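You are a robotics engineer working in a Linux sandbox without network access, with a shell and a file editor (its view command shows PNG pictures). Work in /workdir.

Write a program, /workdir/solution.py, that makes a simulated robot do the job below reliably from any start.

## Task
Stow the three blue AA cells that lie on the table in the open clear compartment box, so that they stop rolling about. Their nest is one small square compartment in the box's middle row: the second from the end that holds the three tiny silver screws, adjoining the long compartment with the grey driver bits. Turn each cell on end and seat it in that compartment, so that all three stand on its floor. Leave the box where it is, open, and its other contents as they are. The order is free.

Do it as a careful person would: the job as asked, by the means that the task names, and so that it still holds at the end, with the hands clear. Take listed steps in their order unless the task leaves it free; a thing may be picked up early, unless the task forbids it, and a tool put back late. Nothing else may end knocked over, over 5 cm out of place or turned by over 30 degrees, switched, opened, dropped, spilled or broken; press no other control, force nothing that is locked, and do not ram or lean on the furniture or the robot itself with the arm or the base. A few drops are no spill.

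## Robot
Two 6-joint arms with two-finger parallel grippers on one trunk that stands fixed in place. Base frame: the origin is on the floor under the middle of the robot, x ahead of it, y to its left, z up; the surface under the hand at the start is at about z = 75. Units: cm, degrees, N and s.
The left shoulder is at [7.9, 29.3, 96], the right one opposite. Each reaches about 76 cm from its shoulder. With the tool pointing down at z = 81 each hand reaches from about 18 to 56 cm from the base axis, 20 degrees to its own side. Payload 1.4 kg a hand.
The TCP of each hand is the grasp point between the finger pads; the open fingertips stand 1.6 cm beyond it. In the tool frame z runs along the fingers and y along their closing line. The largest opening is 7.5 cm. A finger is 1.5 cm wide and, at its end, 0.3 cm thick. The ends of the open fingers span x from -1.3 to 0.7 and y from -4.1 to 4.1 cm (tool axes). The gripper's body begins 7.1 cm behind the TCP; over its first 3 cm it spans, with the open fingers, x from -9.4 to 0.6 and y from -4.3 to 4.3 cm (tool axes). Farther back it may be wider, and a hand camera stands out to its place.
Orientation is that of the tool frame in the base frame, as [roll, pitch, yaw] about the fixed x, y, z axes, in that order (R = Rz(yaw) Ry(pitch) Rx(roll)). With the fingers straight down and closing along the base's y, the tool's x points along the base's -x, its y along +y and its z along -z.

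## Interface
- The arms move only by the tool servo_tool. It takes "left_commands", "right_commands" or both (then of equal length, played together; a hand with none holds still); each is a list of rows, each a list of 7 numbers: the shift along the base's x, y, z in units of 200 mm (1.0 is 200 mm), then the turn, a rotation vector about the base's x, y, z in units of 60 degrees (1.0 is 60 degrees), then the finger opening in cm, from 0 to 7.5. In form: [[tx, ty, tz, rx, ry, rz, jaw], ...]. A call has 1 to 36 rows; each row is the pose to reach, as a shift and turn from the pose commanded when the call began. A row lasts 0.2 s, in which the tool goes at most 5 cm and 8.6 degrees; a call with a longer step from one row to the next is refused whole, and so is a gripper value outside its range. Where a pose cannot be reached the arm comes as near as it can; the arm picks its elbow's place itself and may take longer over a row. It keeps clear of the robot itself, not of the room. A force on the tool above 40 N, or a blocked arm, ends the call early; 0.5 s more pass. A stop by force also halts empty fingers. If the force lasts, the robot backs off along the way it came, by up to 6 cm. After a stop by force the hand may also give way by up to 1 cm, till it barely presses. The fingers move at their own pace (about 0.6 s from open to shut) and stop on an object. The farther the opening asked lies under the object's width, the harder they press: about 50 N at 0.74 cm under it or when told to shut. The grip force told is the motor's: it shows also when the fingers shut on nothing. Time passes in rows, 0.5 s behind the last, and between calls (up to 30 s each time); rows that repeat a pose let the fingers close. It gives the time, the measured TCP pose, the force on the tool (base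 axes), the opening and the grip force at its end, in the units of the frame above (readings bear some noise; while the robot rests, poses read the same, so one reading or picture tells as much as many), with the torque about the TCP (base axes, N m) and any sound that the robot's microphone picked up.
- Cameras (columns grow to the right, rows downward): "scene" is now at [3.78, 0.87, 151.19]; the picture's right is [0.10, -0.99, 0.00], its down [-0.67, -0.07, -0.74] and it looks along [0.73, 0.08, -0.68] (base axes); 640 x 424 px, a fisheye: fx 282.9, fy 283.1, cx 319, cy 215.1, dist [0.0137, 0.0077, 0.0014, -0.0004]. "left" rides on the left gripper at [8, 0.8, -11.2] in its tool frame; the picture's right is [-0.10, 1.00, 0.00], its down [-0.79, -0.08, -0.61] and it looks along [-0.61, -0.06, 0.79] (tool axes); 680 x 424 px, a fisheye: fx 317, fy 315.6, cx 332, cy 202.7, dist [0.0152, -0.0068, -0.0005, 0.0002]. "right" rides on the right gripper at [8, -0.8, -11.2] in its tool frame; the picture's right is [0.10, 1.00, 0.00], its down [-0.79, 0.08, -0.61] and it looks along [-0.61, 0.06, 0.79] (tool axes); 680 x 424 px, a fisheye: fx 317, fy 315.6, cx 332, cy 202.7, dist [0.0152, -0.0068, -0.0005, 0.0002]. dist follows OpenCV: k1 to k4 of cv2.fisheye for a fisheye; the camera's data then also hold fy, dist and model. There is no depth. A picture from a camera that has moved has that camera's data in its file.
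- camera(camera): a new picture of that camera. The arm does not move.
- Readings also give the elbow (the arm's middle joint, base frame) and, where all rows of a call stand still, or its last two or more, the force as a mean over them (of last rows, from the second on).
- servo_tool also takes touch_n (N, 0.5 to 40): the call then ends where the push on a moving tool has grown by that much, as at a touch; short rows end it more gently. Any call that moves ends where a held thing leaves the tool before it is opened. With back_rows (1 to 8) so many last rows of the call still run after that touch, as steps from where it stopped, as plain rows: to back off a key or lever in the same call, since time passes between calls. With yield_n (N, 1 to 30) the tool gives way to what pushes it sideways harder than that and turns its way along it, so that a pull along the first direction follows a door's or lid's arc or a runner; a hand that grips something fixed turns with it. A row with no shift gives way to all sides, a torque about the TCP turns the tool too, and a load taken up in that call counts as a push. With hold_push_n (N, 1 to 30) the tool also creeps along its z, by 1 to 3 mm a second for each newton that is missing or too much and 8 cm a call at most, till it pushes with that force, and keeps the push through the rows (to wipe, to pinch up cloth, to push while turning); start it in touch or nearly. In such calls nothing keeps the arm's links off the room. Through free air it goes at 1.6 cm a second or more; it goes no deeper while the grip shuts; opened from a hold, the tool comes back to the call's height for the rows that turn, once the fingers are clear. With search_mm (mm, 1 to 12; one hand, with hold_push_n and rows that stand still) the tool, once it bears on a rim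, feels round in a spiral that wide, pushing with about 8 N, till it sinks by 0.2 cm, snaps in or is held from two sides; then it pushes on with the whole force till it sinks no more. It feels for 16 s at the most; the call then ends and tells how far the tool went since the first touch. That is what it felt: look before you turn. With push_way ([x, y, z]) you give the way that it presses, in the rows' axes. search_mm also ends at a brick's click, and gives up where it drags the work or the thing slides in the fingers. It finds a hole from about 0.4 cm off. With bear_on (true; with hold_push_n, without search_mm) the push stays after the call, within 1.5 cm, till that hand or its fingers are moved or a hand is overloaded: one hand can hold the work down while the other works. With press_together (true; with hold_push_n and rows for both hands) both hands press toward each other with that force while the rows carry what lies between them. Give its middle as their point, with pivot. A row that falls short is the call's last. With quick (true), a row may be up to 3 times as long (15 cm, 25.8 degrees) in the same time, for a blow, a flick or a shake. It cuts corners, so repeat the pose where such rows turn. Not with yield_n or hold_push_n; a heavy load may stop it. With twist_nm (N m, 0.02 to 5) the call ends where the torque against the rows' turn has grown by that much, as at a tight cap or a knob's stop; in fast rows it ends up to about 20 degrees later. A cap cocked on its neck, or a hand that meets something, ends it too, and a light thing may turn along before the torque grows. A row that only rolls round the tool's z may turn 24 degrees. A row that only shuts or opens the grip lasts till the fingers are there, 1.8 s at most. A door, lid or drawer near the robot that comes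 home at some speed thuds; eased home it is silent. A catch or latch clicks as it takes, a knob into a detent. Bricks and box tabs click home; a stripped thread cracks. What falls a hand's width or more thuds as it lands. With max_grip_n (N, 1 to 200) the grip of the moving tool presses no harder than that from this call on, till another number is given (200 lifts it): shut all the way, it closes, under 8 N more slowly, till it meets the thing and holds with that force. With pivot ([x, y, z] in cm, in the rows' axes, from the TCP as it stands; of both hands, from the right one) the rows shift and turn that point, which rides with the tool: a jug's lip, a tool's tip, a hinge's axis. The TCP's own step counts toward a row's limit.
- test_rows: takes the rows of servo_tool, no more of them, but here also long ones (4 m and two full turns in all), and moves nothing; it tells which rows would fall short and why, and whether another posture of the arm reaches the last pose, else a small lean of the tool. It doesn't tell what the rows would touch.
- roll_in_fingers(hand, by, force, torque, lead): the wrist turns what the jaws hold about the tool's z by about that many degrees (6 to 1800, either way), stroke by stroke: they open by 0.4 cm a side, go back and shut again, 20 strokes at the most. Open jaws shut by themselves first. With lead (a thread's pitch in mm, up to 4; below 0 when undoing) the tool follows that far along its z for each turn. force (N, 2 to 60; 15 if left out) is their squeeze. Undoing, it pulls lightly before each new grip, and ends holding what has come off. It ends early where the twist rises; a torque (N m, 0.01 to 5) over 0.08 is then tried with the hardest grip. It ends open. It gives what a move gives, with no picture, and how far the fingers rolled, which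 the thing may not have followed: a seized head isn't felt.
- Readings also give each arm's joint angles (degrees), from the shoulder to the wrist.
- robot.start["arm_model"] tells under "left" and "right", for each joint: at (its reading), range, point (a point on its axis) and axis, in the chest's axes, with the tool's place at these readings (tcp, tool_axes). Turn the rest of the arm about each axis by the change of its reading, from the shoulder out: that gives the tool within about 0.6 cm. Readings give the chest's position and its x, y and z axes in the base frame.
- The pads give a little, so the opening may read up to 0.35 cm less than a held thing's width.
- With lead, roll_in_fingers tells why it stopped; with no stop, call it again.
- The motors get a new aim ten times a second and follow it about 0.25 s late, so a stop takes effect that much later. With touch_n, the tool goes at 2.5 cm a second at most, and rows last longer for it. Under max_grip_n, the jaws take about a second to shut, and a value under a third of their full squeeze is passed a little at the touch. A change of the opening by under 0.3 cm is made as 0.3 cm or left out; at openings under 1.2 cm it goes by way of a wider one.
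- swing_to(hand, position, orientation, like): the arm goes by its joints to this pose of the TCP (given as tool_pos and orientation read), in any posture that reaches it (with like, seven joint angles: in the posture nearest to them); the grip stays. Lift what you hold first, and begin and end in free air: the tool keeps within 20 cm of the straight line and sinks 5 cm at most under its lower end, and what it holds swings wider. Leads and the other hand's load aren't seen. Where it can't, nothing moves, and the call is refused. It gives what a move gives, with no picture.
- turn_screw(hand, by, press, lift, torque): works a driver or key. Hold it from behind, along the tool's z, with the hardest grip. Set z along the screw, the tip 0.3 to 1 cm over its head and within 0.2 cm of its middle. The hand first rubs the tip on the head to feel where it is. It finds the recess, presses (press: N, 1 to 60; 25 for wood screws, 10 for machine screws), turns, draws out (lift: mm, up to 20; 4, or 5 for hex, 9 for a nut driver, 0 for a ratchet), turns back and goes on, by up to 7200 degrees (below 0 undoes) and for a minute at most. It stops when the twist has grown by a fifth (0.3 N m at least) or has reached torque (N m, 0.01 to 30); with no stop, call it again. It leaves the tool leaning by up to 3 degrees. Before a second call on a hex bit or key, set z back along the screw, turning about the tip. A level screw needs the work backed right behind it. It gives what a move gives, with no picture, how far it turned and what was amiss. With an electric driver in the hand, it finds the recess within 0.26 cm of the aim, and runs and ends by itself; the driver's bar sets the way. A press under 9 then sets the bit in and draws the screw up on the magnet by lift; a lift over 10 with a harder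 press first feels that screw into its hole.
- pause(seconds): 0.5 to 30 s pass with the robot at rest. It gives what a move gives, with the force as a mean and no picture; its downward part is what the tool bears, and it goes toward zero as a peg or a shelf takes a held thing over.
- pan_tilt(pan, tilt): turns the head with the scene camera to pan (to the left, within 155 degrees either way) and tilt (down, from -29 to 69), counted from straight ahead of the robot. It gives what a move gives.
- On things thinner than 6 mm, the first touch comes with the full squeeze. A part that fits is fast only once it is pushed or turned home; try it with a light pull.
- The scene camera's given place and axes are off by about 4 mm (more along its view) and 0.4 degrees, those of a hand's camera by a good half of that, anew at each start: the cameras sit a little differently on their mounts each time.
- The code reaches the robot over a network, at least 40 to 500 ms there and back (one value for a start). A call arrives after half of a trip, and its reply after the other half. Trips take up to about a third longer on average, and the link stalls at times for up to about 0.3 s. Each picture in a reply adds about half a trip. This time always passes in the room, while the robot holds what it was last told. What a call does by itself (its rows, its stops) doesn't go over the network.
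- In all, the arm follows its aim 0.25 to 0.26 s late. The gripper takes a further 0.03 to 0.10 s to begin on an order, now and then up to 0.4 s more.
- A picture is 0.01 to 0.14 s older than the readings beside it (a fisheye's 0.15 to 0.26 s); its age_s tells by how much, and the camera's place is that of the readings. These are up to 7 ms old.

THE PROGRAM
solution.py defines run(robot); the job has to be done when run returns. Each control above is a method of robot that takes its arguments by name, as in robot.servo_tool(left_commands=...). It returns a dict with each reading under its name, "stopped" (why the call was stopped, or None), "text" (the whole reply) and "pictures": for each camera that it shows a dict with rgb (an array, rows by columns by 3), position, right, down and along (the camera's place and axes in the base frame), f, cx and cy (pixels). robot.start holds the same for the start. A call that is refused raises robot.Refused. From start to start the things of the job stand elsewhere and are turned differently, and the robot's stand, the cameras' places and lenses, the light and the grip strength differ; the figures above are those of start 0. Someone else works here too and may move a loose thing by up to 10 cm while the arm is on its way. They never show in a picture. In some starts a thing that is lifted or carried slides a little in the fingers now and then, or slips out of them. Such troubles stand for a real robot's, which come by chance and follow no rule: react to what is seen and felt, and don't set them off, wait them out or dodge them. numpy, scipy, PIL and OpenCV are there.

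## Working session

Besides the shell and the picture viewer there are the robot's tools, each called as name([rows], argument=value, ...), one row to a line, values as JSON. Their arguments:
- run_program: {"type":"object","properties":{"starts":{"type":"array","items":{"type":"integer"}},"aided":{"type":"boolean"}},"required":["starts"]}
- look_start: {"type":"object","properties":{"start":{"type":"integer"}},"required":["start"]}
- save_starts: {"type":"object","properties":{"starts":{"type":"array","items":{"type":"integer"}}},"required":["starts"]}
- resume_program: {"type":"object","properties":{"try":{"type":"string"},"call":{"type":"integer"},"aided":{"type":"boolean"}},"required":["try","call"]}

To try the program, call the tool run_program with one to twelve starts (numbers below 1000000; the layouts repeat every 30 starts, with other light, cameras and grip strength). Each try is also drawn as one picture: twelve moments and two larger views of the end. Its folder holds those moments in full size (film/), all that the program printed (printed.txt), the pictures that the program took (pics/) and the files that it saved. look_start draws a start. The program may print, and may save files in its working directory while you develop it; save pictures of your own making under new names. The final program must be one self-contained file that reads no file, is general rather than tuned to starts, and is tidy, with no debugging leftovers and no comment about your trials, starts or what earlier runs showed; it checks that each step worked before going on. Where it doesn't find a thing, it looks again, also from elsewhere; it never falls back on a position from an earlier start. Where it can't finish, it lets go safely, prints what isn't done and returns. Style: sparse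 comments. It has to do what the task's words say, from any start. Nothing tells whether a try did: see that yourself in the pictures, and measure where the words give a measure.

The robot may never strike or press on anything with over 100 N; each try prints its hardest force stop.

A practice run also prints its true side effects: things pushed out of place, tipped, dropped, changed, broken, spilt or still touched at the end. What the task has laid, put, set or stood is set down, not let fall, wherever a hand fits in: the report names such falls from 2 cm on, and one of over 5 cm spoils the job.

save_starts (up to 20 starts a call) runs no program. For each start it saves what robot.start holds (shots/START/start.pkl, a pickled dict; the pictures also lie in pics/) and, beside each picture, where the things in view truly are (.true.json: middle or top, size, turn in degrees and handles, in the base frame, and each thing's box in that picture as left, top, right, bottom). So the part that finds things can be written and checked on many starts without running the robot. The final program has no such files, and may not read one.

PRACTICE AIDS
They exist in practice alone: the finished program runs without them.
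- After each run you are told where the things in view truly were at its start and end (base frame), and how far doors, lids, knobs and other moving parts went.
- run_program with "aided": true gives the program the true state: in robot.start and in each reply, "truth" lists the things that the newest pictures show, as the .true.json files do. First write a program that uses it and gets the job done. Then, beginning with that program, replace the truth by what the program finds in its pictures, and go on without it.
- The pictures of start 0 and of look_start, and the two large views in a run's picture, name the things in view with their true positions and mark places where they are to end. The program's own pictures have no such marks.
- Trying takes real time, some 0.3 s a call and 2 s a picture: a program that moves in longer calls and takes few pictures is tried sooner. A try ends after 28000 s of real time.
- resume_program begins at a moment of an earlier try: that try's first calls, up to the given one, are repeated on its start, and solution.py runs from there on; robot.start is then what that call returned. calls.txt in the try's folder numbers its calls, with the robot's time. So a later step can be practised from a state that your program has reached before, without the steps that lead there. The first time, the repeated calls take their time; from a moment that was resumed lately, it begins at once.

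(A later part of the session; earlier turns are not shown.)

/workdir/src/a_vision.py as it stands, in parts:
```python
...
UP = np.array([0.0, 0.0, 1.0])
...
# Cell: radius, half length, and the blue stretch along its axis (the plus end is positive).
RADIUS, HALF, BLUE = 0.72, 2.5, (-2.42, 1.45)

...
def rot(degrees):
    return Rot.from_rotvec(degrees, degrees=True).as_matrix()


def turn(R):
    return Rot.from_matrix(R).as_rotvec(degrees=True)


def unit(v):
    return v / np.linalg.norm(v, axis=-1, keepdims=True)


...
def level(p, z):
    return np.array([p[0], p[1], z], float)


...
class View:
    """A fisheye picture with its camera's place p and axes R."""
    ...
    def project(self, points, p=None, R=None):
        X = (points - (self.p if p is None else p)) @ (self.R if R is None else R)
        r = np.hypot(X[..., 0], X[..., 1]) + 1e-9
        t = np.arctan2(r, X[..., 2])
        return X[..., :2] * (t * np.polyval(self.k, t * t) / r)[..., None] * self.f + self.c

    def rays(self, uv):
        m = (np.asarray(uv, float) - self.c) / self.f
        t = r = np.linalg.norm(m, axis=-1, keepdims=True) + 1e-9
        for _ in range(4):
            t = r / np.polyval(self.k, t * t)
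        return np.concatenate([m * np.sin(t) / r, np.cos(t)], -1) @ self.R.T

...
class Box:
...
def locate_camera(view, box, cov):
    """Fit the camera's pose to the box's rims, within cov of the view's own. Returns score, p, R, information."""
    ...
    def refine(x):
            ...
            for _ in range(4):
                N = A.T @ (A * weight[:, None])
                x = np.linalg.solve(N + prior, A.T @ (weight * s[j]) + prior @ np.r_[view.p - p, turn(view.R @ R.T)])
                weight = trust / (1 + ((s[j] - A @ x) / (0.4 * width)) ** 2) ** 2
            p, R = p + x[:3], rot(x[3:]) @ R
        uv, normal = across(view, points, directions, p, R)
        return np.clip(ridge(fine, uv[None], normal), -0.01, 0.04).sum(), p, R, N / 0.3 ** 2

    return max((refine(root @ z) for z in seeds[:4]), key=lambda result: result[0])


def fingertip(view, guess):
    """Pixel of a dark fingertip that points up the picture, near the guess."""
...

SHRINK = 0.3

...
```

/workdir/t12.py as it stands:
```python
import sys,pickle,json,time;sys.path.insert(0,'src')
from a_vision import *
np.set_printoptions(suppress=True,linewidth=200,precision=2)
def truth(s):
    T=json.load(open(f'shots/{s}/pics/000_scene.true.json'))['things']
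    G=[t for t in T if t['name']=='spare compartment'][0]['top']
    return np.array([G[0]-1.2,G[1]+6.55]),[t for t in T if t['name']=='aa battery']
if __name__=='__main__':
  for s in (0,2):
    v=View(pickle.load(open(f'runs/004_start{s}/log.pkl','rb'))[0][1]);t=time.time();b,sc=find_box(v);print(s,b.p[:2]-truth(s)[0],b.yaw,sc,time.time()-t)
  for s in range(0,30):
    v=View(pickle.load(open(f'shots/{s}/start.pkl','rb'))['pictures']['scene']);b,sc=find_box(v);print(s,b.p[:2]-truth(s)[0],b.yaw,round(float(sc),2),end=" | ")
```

```bash
cd /workdir; python3 - <<'EOF'
s=open('src/a_vision.py').read()
s=s.replace("RADIUS, HALF, BLUE = 0.72, 2.5, (-2.42, 1.45)","RADIUS, HALF, BLUE = 0.71, 2.5, (-2.38, 1.38)").replace("SHRINK = 0.3","SHRINK = 0.7")
s=s.replace("""    return max((refine(root @ z) for z in seeds[:4]), key=lambda result: result[0])
""","""    fits = [refine(root @ z) for z in seeds[:4]]
    _, p, R, _ = max(fits, key=lambda fit: fit[0])
    if cov[1, 1] > 0.5:
        fits += [refine(np.r_[p - view.p + side * box.R[:, 1], turn(R @ view.R.T)]) for side in (-4.347, 4.347)]
    return max(fits, key=lambda fit: fit[0])
""")
open('src/a_vision.py','w').write(s)
EOF
cat > src/b_arm.py <<'EOF'


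class Trouble(Exception):
    """A step did not work out."""


def tool(yaw, tilt):
    """Hand axes: jaws close level, fingers lean forward along yaw by tilt, the camera is behind."""
    return Rot.from_euler('ZY', [yaw, 180 - tilt], degrees=True).as_matrix()


def spread_about(lever, cm, degrees):
    """Covariance of a camera pose that is unsure by a shift and by a turn about a point at -lever."""
    M = np.eye(6)
    M[:3, 3:] = np.radians(np.cross(np.eye(3), lever).T)
    return M @ np.diag([cm ** 2] * 3 + [degrees ** 2] * 3) @ M.T


TIP = np.array([0.6, 0.0, 1.6])
JOINTS = [0, 1, 3, 4, 5, 6]
WIDE = 7.5

# Per joint, in degrees: backlash, error not worth a correction, and lead needed against friction.
PLAY = np.array([0.17, 0, 0, 0.04, 0.09, 0.03])
SLACK = np.array([0.04, 0.06, 0.08, 0.1, 0.15, 0.25])
LEAD_UP = np.array([0.2, 0.55, 0.3, 0.15, 0.4, 0.35]) + PLAY
LEAD_DOWN = np.array([0.2, 0.8, 0.3, 0.25, 0.35, 0.3]) + PLAY

# Error model: joint offsets, joint sag, base shift, base turn, camera turn.
ERROR_MEAN = np.r_[np.zeros(6), 0, 0.2, 0.7, 1.3, 1.3, 0, np.zeros(9)]
ERROR_SPREAD = np.r_[1.5, 2, 2, 3.5, 3.5, 3.5, 0.01, 0.5, 0.5, 0.6, 0.8, 0.01, 1.5, 1.5, 0.8, 0.4, 1.2, 1.2, [0.25] * 3]


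class Arm:
    def __init__(self, robot, name):
        self.robot, self.name, self.side = robot, name, 1 if name == 'left' else -1
        start = robot.start
        model, chest, origin = start['arm_model'][name], np.array(start['chest axes']).T, start['chest position']
        self.zero, self.limits = np.array(model['at'])[JOINTS], np.array(model['range'])[JOINTS]
        self.points = np.array(model['point'])[JOINTS] @ chest.T + origin
        self.axes = unit(np.array(model['axis'])[JOINTS] @ chest.T)
        self.tcp = chest @ model['tcp'] + origin, Rot.from_matrix(chest @ np.array(model['tool_axes']).T).as_matrix()
        self.shoulder = self.points[0]
        self.error, self.fixes, self.tips = ERROR_MEAN.copy(), [], []
        self.motor, self.play, self.command, self.jaw = self.zero, np.zeros(6), self.zero, WIDE
        self.read(start)
        view, (p, R) = View(start['pictures'][name]), self.chain(self.motor)[:2]
        self.mount, self.mount_R = (view.p - p) @ R, R.T @ view.R
        self.mount_shift = np.zeros(3)

    def chain(self, q):
        """Nominal TCP pose, joint axes and joint points."""
        R, t, axes, points = np.eye(3), np.zeros(3), np.zeros((6, 3)), np.zeros((6, 3))
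        for i, step in enumerate(rot(self.axes * (q - self.zero)[:, None])):
            axes[i], points[i] = R @ self.axes[i], R @ self.points[i] + t
            t, R = t + R @ (self.points[i] - step @ self.points[i]), R @ step
        return R @ self.tcp[0] + t, R @ self.tcp[1], axes, points

    def load(self, q):
        p, _, axes, points = self.chain(q)
        return (np.cross((points[5] + p) / 2 - points, -UP) * axes).sum(1) / 40

    def pose(self, q=None):
        """The TCP's true pose as far as the error model knows it."""
        q = (self.q if q is None else q) + self.error[:6]
        p, R = self.chain(q + self.error[6:12] * self.load(q))[:2]
        base = rot(self.error[15:18])
        return self.shoulder + self.error[12:15] + base @ (p - self.shoulder), base @ R

    def camera_pose(self, q):
        p, R = self.pose(q)
        skew = rot(self.error[18:])
        return p + R @ (TIP + skew @ (self.mount + self.mount_shift - TIP)), R @ skew @ self.mount_R

    def solve(self, p, R, seed=None, margin=2.5):
        """Joint angles for a true pose, or None."""
        base = rot(self.error[15:18])
        p, R = self.shoulder + (p - self.shoulder - self.error[12:15]) @ base, base.T @ R
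        q = (self.zero if seed is None else seed) + self.error[:6]
        for _ in range(30):
            at, axes_now, axes, points = self.chain(q)
            miss = np.r_[p - at, np.radians(20 * turn(R @ axes_now.T))]
            if np.linalg.norm(miss) < 0.005:
                q = q - self.error[6:12] * self.load(q - self.error[6:12] * self.load(q)) - self.error[:6]
                free = min((q - self.limits[:, 0]).min(), (self.limits[:, 1] - q).min(), q[2] - 18)
                return q if free > margin else None
            J = np.vstack([np.cross(axes, at - points).T, 20 * axes.T])
            step = np.degrees(np.linalg.solve(J.T @ J + 0.3 * np.eye(6), J.T @ miss))
            q = np.clip(q + step * min(1, 25 / np.abs(step).max()), self.limits[:, 0] - 8, self.limits[:, 1] + 8)
        return None

    def read(self, reply):
        """Take over the readings; the finer pose reading sharpens the rounded joint angles."""
        q = np.array(reply[self.name + '_joint angles'])[JOINTS]
        p, R, axes, points = self.chain(q)
        told = Rot.from_euler('xyz', reply[self.name + '_orientation'], degrees=True).as_matrix()
        A = np.vstack([np.radians(np.cross(axes, p - points).T) * 7, axes.T, np.eye(6)])
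        q = q + np.linalg.lstsq(A, np.r_[(reply[self.name + '_tool_pos'] - p) * 7, turn(told @ R.T), np.zeros(6)], rcond=None)[0]
        self.play = np.clip(self.play - (q - self.motor), -PLAY, PLAY)
        self.motor, self.q, self.opening = q, q + self.play, reply[self.name + '_opening']

    def send(self, commands):
        for first in range(0, len(commands), 36):
            batch, (p0, R0) = commands[first:first + 36], self.chain(self.command)[:2]
            poses = [self.chain(q)[:2] for q in batch]
            rows = [np.r_[(p - p0) / 20, turn(R @ R0.T) / 60, self.jaw].tolist() for p, R in poses]
            reply = self.robot.servo_tool(**{self.name + '_commands': rows})
            self.read(reply)
            self.command = batch[-1]
            if reply['stopped'] or np.abs(self.command - self.motor).max() > 8:
                self.command = self.motor
                raise Trouble(f"{self.name} arm stopped: {reply['stopped'] or 'fell short'}")

    def follow(self, path, rest=0):
        """Run through joint poses, leading each joint by its friction."""
        at, command, commands = self.q, self.command, []
        for q in path:
            step = q - at
            command = np.where(step > SLACK, np.maximum(q + LEAD_UP, command + 0.6 * step),
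                               np.where(step < -SLACK, np.minimum(q - LEAD_DOWN, command + 0.6 * step), command))
            at = np.where(np.abs(step) > SLACK, q, at)
            commands.append(command)
        self.send(commands + commands[-1:] * rest)

    def settle(self, q, within, tries=3):
        for _ in range(tries):
            if np.linalg.norm(self.pose()[0] - self.pose(q)[0]) < within:
                break
            self.follow([q])

    def line(self, p, R, step=2.5, start=None):
        """Joint poses along a straight line, or None."""
        q = self.q if start is None else start
        (p0, R0), path = self.pose(q), []
        angle = turn(R @ R0.T)
        count = int(max(np.linalg.norm(p - p0) / step, np.linalg.norm(angle) / min(2 * step, 5))) + 1
        for t in np.arange(1, count + 1) / count:
            q = self.solve(p0 + t * (p - p0), rot(t * angle) @ R0, q, margin=1)
            if q is None:
                return None
            path.append(q)
        return path

    def sweep(self, start, end):
        """Joint poses along a joint-space line."""
        probes = [self.chain(start + t * (end - start))[:2] for t in np.linspace(0, 1, 9)]
        pace = max(max(np.linalg.norm(a[0] - b[0]) / 3.2, np.linalg.norm(turn(a[1] @ b[1].T)) / 6.3)
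                   for a, b in zip(probes, probes[1:]))
        count = int(8 * pace) + 1
        return [start + (end - start) * (i + 1) / count for i in range(count)]

    def move(self, p, R, step=2.5, within=None):
        path = self.line(p, R, step)
        if path is None:
            raise Trouble(f'{self.name} arm cannot reach {np.round(p, 1)}')
        self.follow(path)
        if within:
            self.settle(path[-1], within)

    def rise(self, height, step=1.5):
        """Go up, and also inwards where the reach ends."""
        p, R = self.pose()
        for inwards in (0, 0.3, 0.8, 1.5):
            path = self.line(p + height * (UP + inwards * unit(level(self.shoulder - p, 0))), R, step)
            if path:
                return self.follow(path)
        raise Trouble(f'{self.name} arm cannot rise')

    def grip(self, opening):
        self.jaw = opening
        self.send([self.command] * 2)

    def holding(self):
        return self.jaw == 0 and 1.0 < self.opening < 1.7

    def swing(self, q):
        """Go by the joints; this also makes the commanded pose known again."""
        p, R = self.chain(q)[:2]
        self.read(self.robot.swing_to(hand=self.name, position=p.tolist(), like=np.insert(q, 2, 0).tolist(),
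                                      orientation=Rot.from_matrix(R).as_euler('xyz', degrees=True).tolist()))
        self.command = q

    def look(self):
        """A hand picture with the camera's pose as the error model has it."""
        view = View(self.robot.camera(camera=self.name)['pictures'][self.name])
        R = view.R @ self.mount_R.T
        p, (p0, R0, axes, points) = view.p - R @ self.mount, self.chain(self.motor)
        J = np.vstack([np.radians(np.cross(axes, p0 - points).T) * 7, axes.T, 0.3 * np.eye(6)])
        view.q = self.q + np.linalg.lstsq(J, np.r_[(p - p0) * 7, turn(R @ R0.T), np.zeros(6)], rcond=None)[0]
        view.p, view.R = self.camera_pose(view.q)
        return view

    def note_fingertips(self, view):
        """Place the camera on the hand by where it sees the open fingertips."""
        view.p, view.R = self.mount, self.mount_R
        tips = TIP + np.outer([-1, 1], [0, self.opening / 2 + 0.11, 0])
        off_ray = [np.eye(3) - np.outer(d, d) for d in view.rays([fingertip(view, uv) for uv in view.project(tips)])]
        A, b = np.vstack(off_ray), np.concatenate([M @ (tip - self.mount) for M, tip in zip(off_ray, tips)])
        if np.isfinite(A).all():
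            shift = np.linalg.lstsq(A, b, rcond=None)[0]
            if np.linalg.norm(A @ shift - b) < 0.06 and np.linalg.norm(shift) < 1.3:
                self.tips.append(shift)
                self.mount_shift = np.median(self.tips, axis=0)
        view.p, view.R = self.camera_pose(view.q)

    def sight(self, view, box, cm, degrees):
        """The camera's pose as the box's rims give it: (q, p, R, information, score)."""
        view.p, view.R = self.camera_pose(view.q)
        score, p, R, information = locate_camera(view, box, spread_about(view.p - self.pose(view.q)[0], cm, degrees))
        return view.q, p, R, information, score

    def calibrate(self, trust_last=False):
        """Fit the error model to all fixes; the last one may be made to hold exactly."""
        for doubt in (30, 10, 4, 2.5, 2.5) if not trust_last else (2.5, 2.5):
            N, b = np.diag(ERROR_SPREAD ** -2), (ERROR_MEAN - self.error) / ERROR_SPREAD ** 2
            for fix in self.fixes:
                q, p, R, information, _ = fix
                at, axes_now = self.camera_pose(q)
                tcp, hand, axes, points = self.chain(q + self.error[:6])

                def turning(directions, about):
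                    return np.vstack([np.radians(np.cross(directions, at - about).T), directions.T])

                joints = turning(axes, points)
                J = np.hstack([joints, joints * self.load(q + self.error[:6]), np.eye(6, 3),
                               turning(np.eye(3), self.shoulder), turning(hand.T, tcp + hand @ TIP)])
                exact = trust_last and fix is self.fixes[-1]
                noise = np.diag([0.07 ** 2] * 3 + [0.15 ** 2] * 3) * (0.01 if exact else 1)
                W = np.linalg.inv(np.linalg.inv(information + 1e-3 * np.eye(6)) + noise)
                miss = np.r_[p - at, turn(R @ axes_now.T)]
                W = W if exact else W / (1 + miss @ W @ miss / (6 * doubt ** 2)) ** 2
                N, b = N + J.T @ W @ J, b + J.T @ W @ miss
            self.error = self.error + np.linalg.solve(N, b)
EOF
cat > t15.py <<'EOF'
import sys,pickle,json,time
exec(open('src/a_vision.py').read()+open('src/b_arm.py').read())
from t12 import truth
np.set_printoptions(suppress=True,linewidth=200,precision=2)
class Rb: pass
ALL=[]
for s in (1,10,12):
    rb=Rb();rb.start=pickle.load(open(f'shots/{s}/start.pkl','rb'));log=pickle.load(open(f'runs/007_start{s}/log.pkl','rb'));box=Box(*truth(s)[0]+[.7,-.8],1)
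    for h in ('left','right'):
        arm=Arm(rb,h);views=[];t=time.time()
        for hh,pic,r,prev,q in log:
            if hh!=h: continue
            arm.read(r);rb.camera=lambda camera:{'pictures':{h:pic}};views.append(arm.look())
        v=View(rb.start['pictures'][h]);v.q=arm.zero;arm.opening=7.5;arm.note_fingertips(v)
        F=[arm.sight(v,box,1.0,3) for v in views[:7]];arm.fixes=[f for f in F if f[4]>7];arm.calibrate()
        G=[arm.sight(v,box,.3,.6) for v in views];E=[]
        for f in G:
            p,R=arm.camera_pose(f[0]);tp=arm.pose(f[0])[0];dR=f[2]@R.T;E.append(np.r_[f[1]+dR@(tp-p)-tp,turn(dR)])
        E=np.array(E);ALL.append(E[7:])
        print(s,h,np.array([f[4] for f in F]).round(),np.array([f[4] for f in G]).round(),'\n  fit',np.sqrt((E[:7]**2).mean(0)),'test',np.sqrt((E[7:]**2).mean(0)),'%.1f'%(time.time()-t),arm.mount_shift,'\n  ',arm.error)
print(np.sqrt((np.vstack(ALL)**2).mean(0)))
EOF
python3 t15.py
```

```text
1 left [16. 16.  7. 16. 14. 15. 18.] [16. 16.  7. 16. 14. 15. 18. 12. 13. 13. 15.  9. 18. 13. 15. 11. 13. 16. 13. 13.] 
  fit [0.07 0.09 0.07 0.07 0.16 0.19] test [0.07 0.11 0.12 0.15 0.2  0.23] 3.1 [-0.31  0.1   0.6 ] 
   [-0.22 -0.21 -1.39  4.03  1.36  0.64  0.    0.11  0.66  1.37  1.17 -0.    1.19 -1.41 -0.91 -0.14 -0.15  0.14  0.07  0.51 -0.11]
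1 right [13. 12. 18. 13. 15. 15. 12.] [13. 12. 18. 13. 15. 15. 12. 17. 14. 10. 14. 14. 14. 15. 12. 11. 16. 17. 17. 12.] 
  fit [0.08 0.07 0.03 0.13 0.13 0.06] test [0.08 0.11 0.09 0.18 0.23 0.11] 2.6 [-0.29 -0.01  0.23] 
   [ 1.39  1.67 -1.4  -2.44  4.66  2.26  0.    0.13  0.81  1.22  1.25 -0.   -0.32 -1.05 -0.04  0.11 -1.61  0.89  0.26 -0.24  0.12]
10 left [15. 12. 14. 17. 12. 15. 14.] [15. 12. 14. 17. 12. 15. 14. 16. 14. 18. 12. 16. 16. 10. 13. 15. 14. 14. 11. 13.] 
  fit [0.09 0.08 0.09 0.14 0.16 0.13] test [0.1  0.13 0.16 0.16 0.18 0.27] 2.8 [-0.14 -0.    0.36] 
   [-0.29 -0.96 -0.22  0.45  0.39  3.97  0.    0.41  0.48  1.43  1.31  0.    0.37 -1.07 -0.57 -0.12 -0.49  0.19  0.01 -0.1  -0.19]
10 right [12.  7. 17. 15. 12. 13. 14.] [12.  7. 17. 15. 12. 13. 14. 18. 18. 14. 17. 15. 13. 14. 12. 17. 15. 11. 14. 15.] 
  fit [0.09 0.09 0.05 0.26 0.15 0.11] test [0.11 0.08 0.08 0.25 0.28 0.06] 2.8 [0.08 0.14 0.02] 
   [ 0.64  0.8  -1.11  1.63  0.54 -0.99  0.    0.32  0.77  1.31  1.73  0.    1.56 -1.21 -0.2   0.07 -1.14  0.41  0.3   0.06  0.11]
12 left [17.  9. 14. 14. 15. 17. 12.] [17.  9. 14. 14. 15. 17. 12. 14. 15. 10. 15. 12. 14. 16. 14. 14. 18. 15. 11. 13.] 
  fit [0.08 0.09 0.06 0.06 0.19 0.1 ] test [0.16 0.11 0.11 0.16 0.2  0.27] 2.7 [-0.21  0.51  0.14] 
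   [-0.39 -1.2  -1.04 -0.21  0.65  0.41  0.    0.46  0.93  1.18  0.95  0.   -0.24 -1.58 -0.75 -0.07 -0.23  0.25 -0.15 -0.01  0.13]
12 right [13.  9. 18. 14. 12. 15. 15.] [13.  9. 18. 14. 12. 15. 15. 16. 15. 15. 14. 14. 11. 12. 14. 17. 13. 15.  9. 16.] 
  fit [0.12 0.16 0.1  0.16 0.16 0.1 ] test [0.1  0.16 0.09 0.18 0.23 0.07] 2.7 [0.03 0.1  0.49] 
   [ 1.18  1.35 -1.47  2.73  3.27 -2.33  0.   -0.04  0.89  1.25  1.34  0.    1.78 -0.95 -0.45 -0.13 -1.48  0.76  0.13  0.33 -0.01]
[0.11 0.12 0.11 0.18 0.22 0.19]
```

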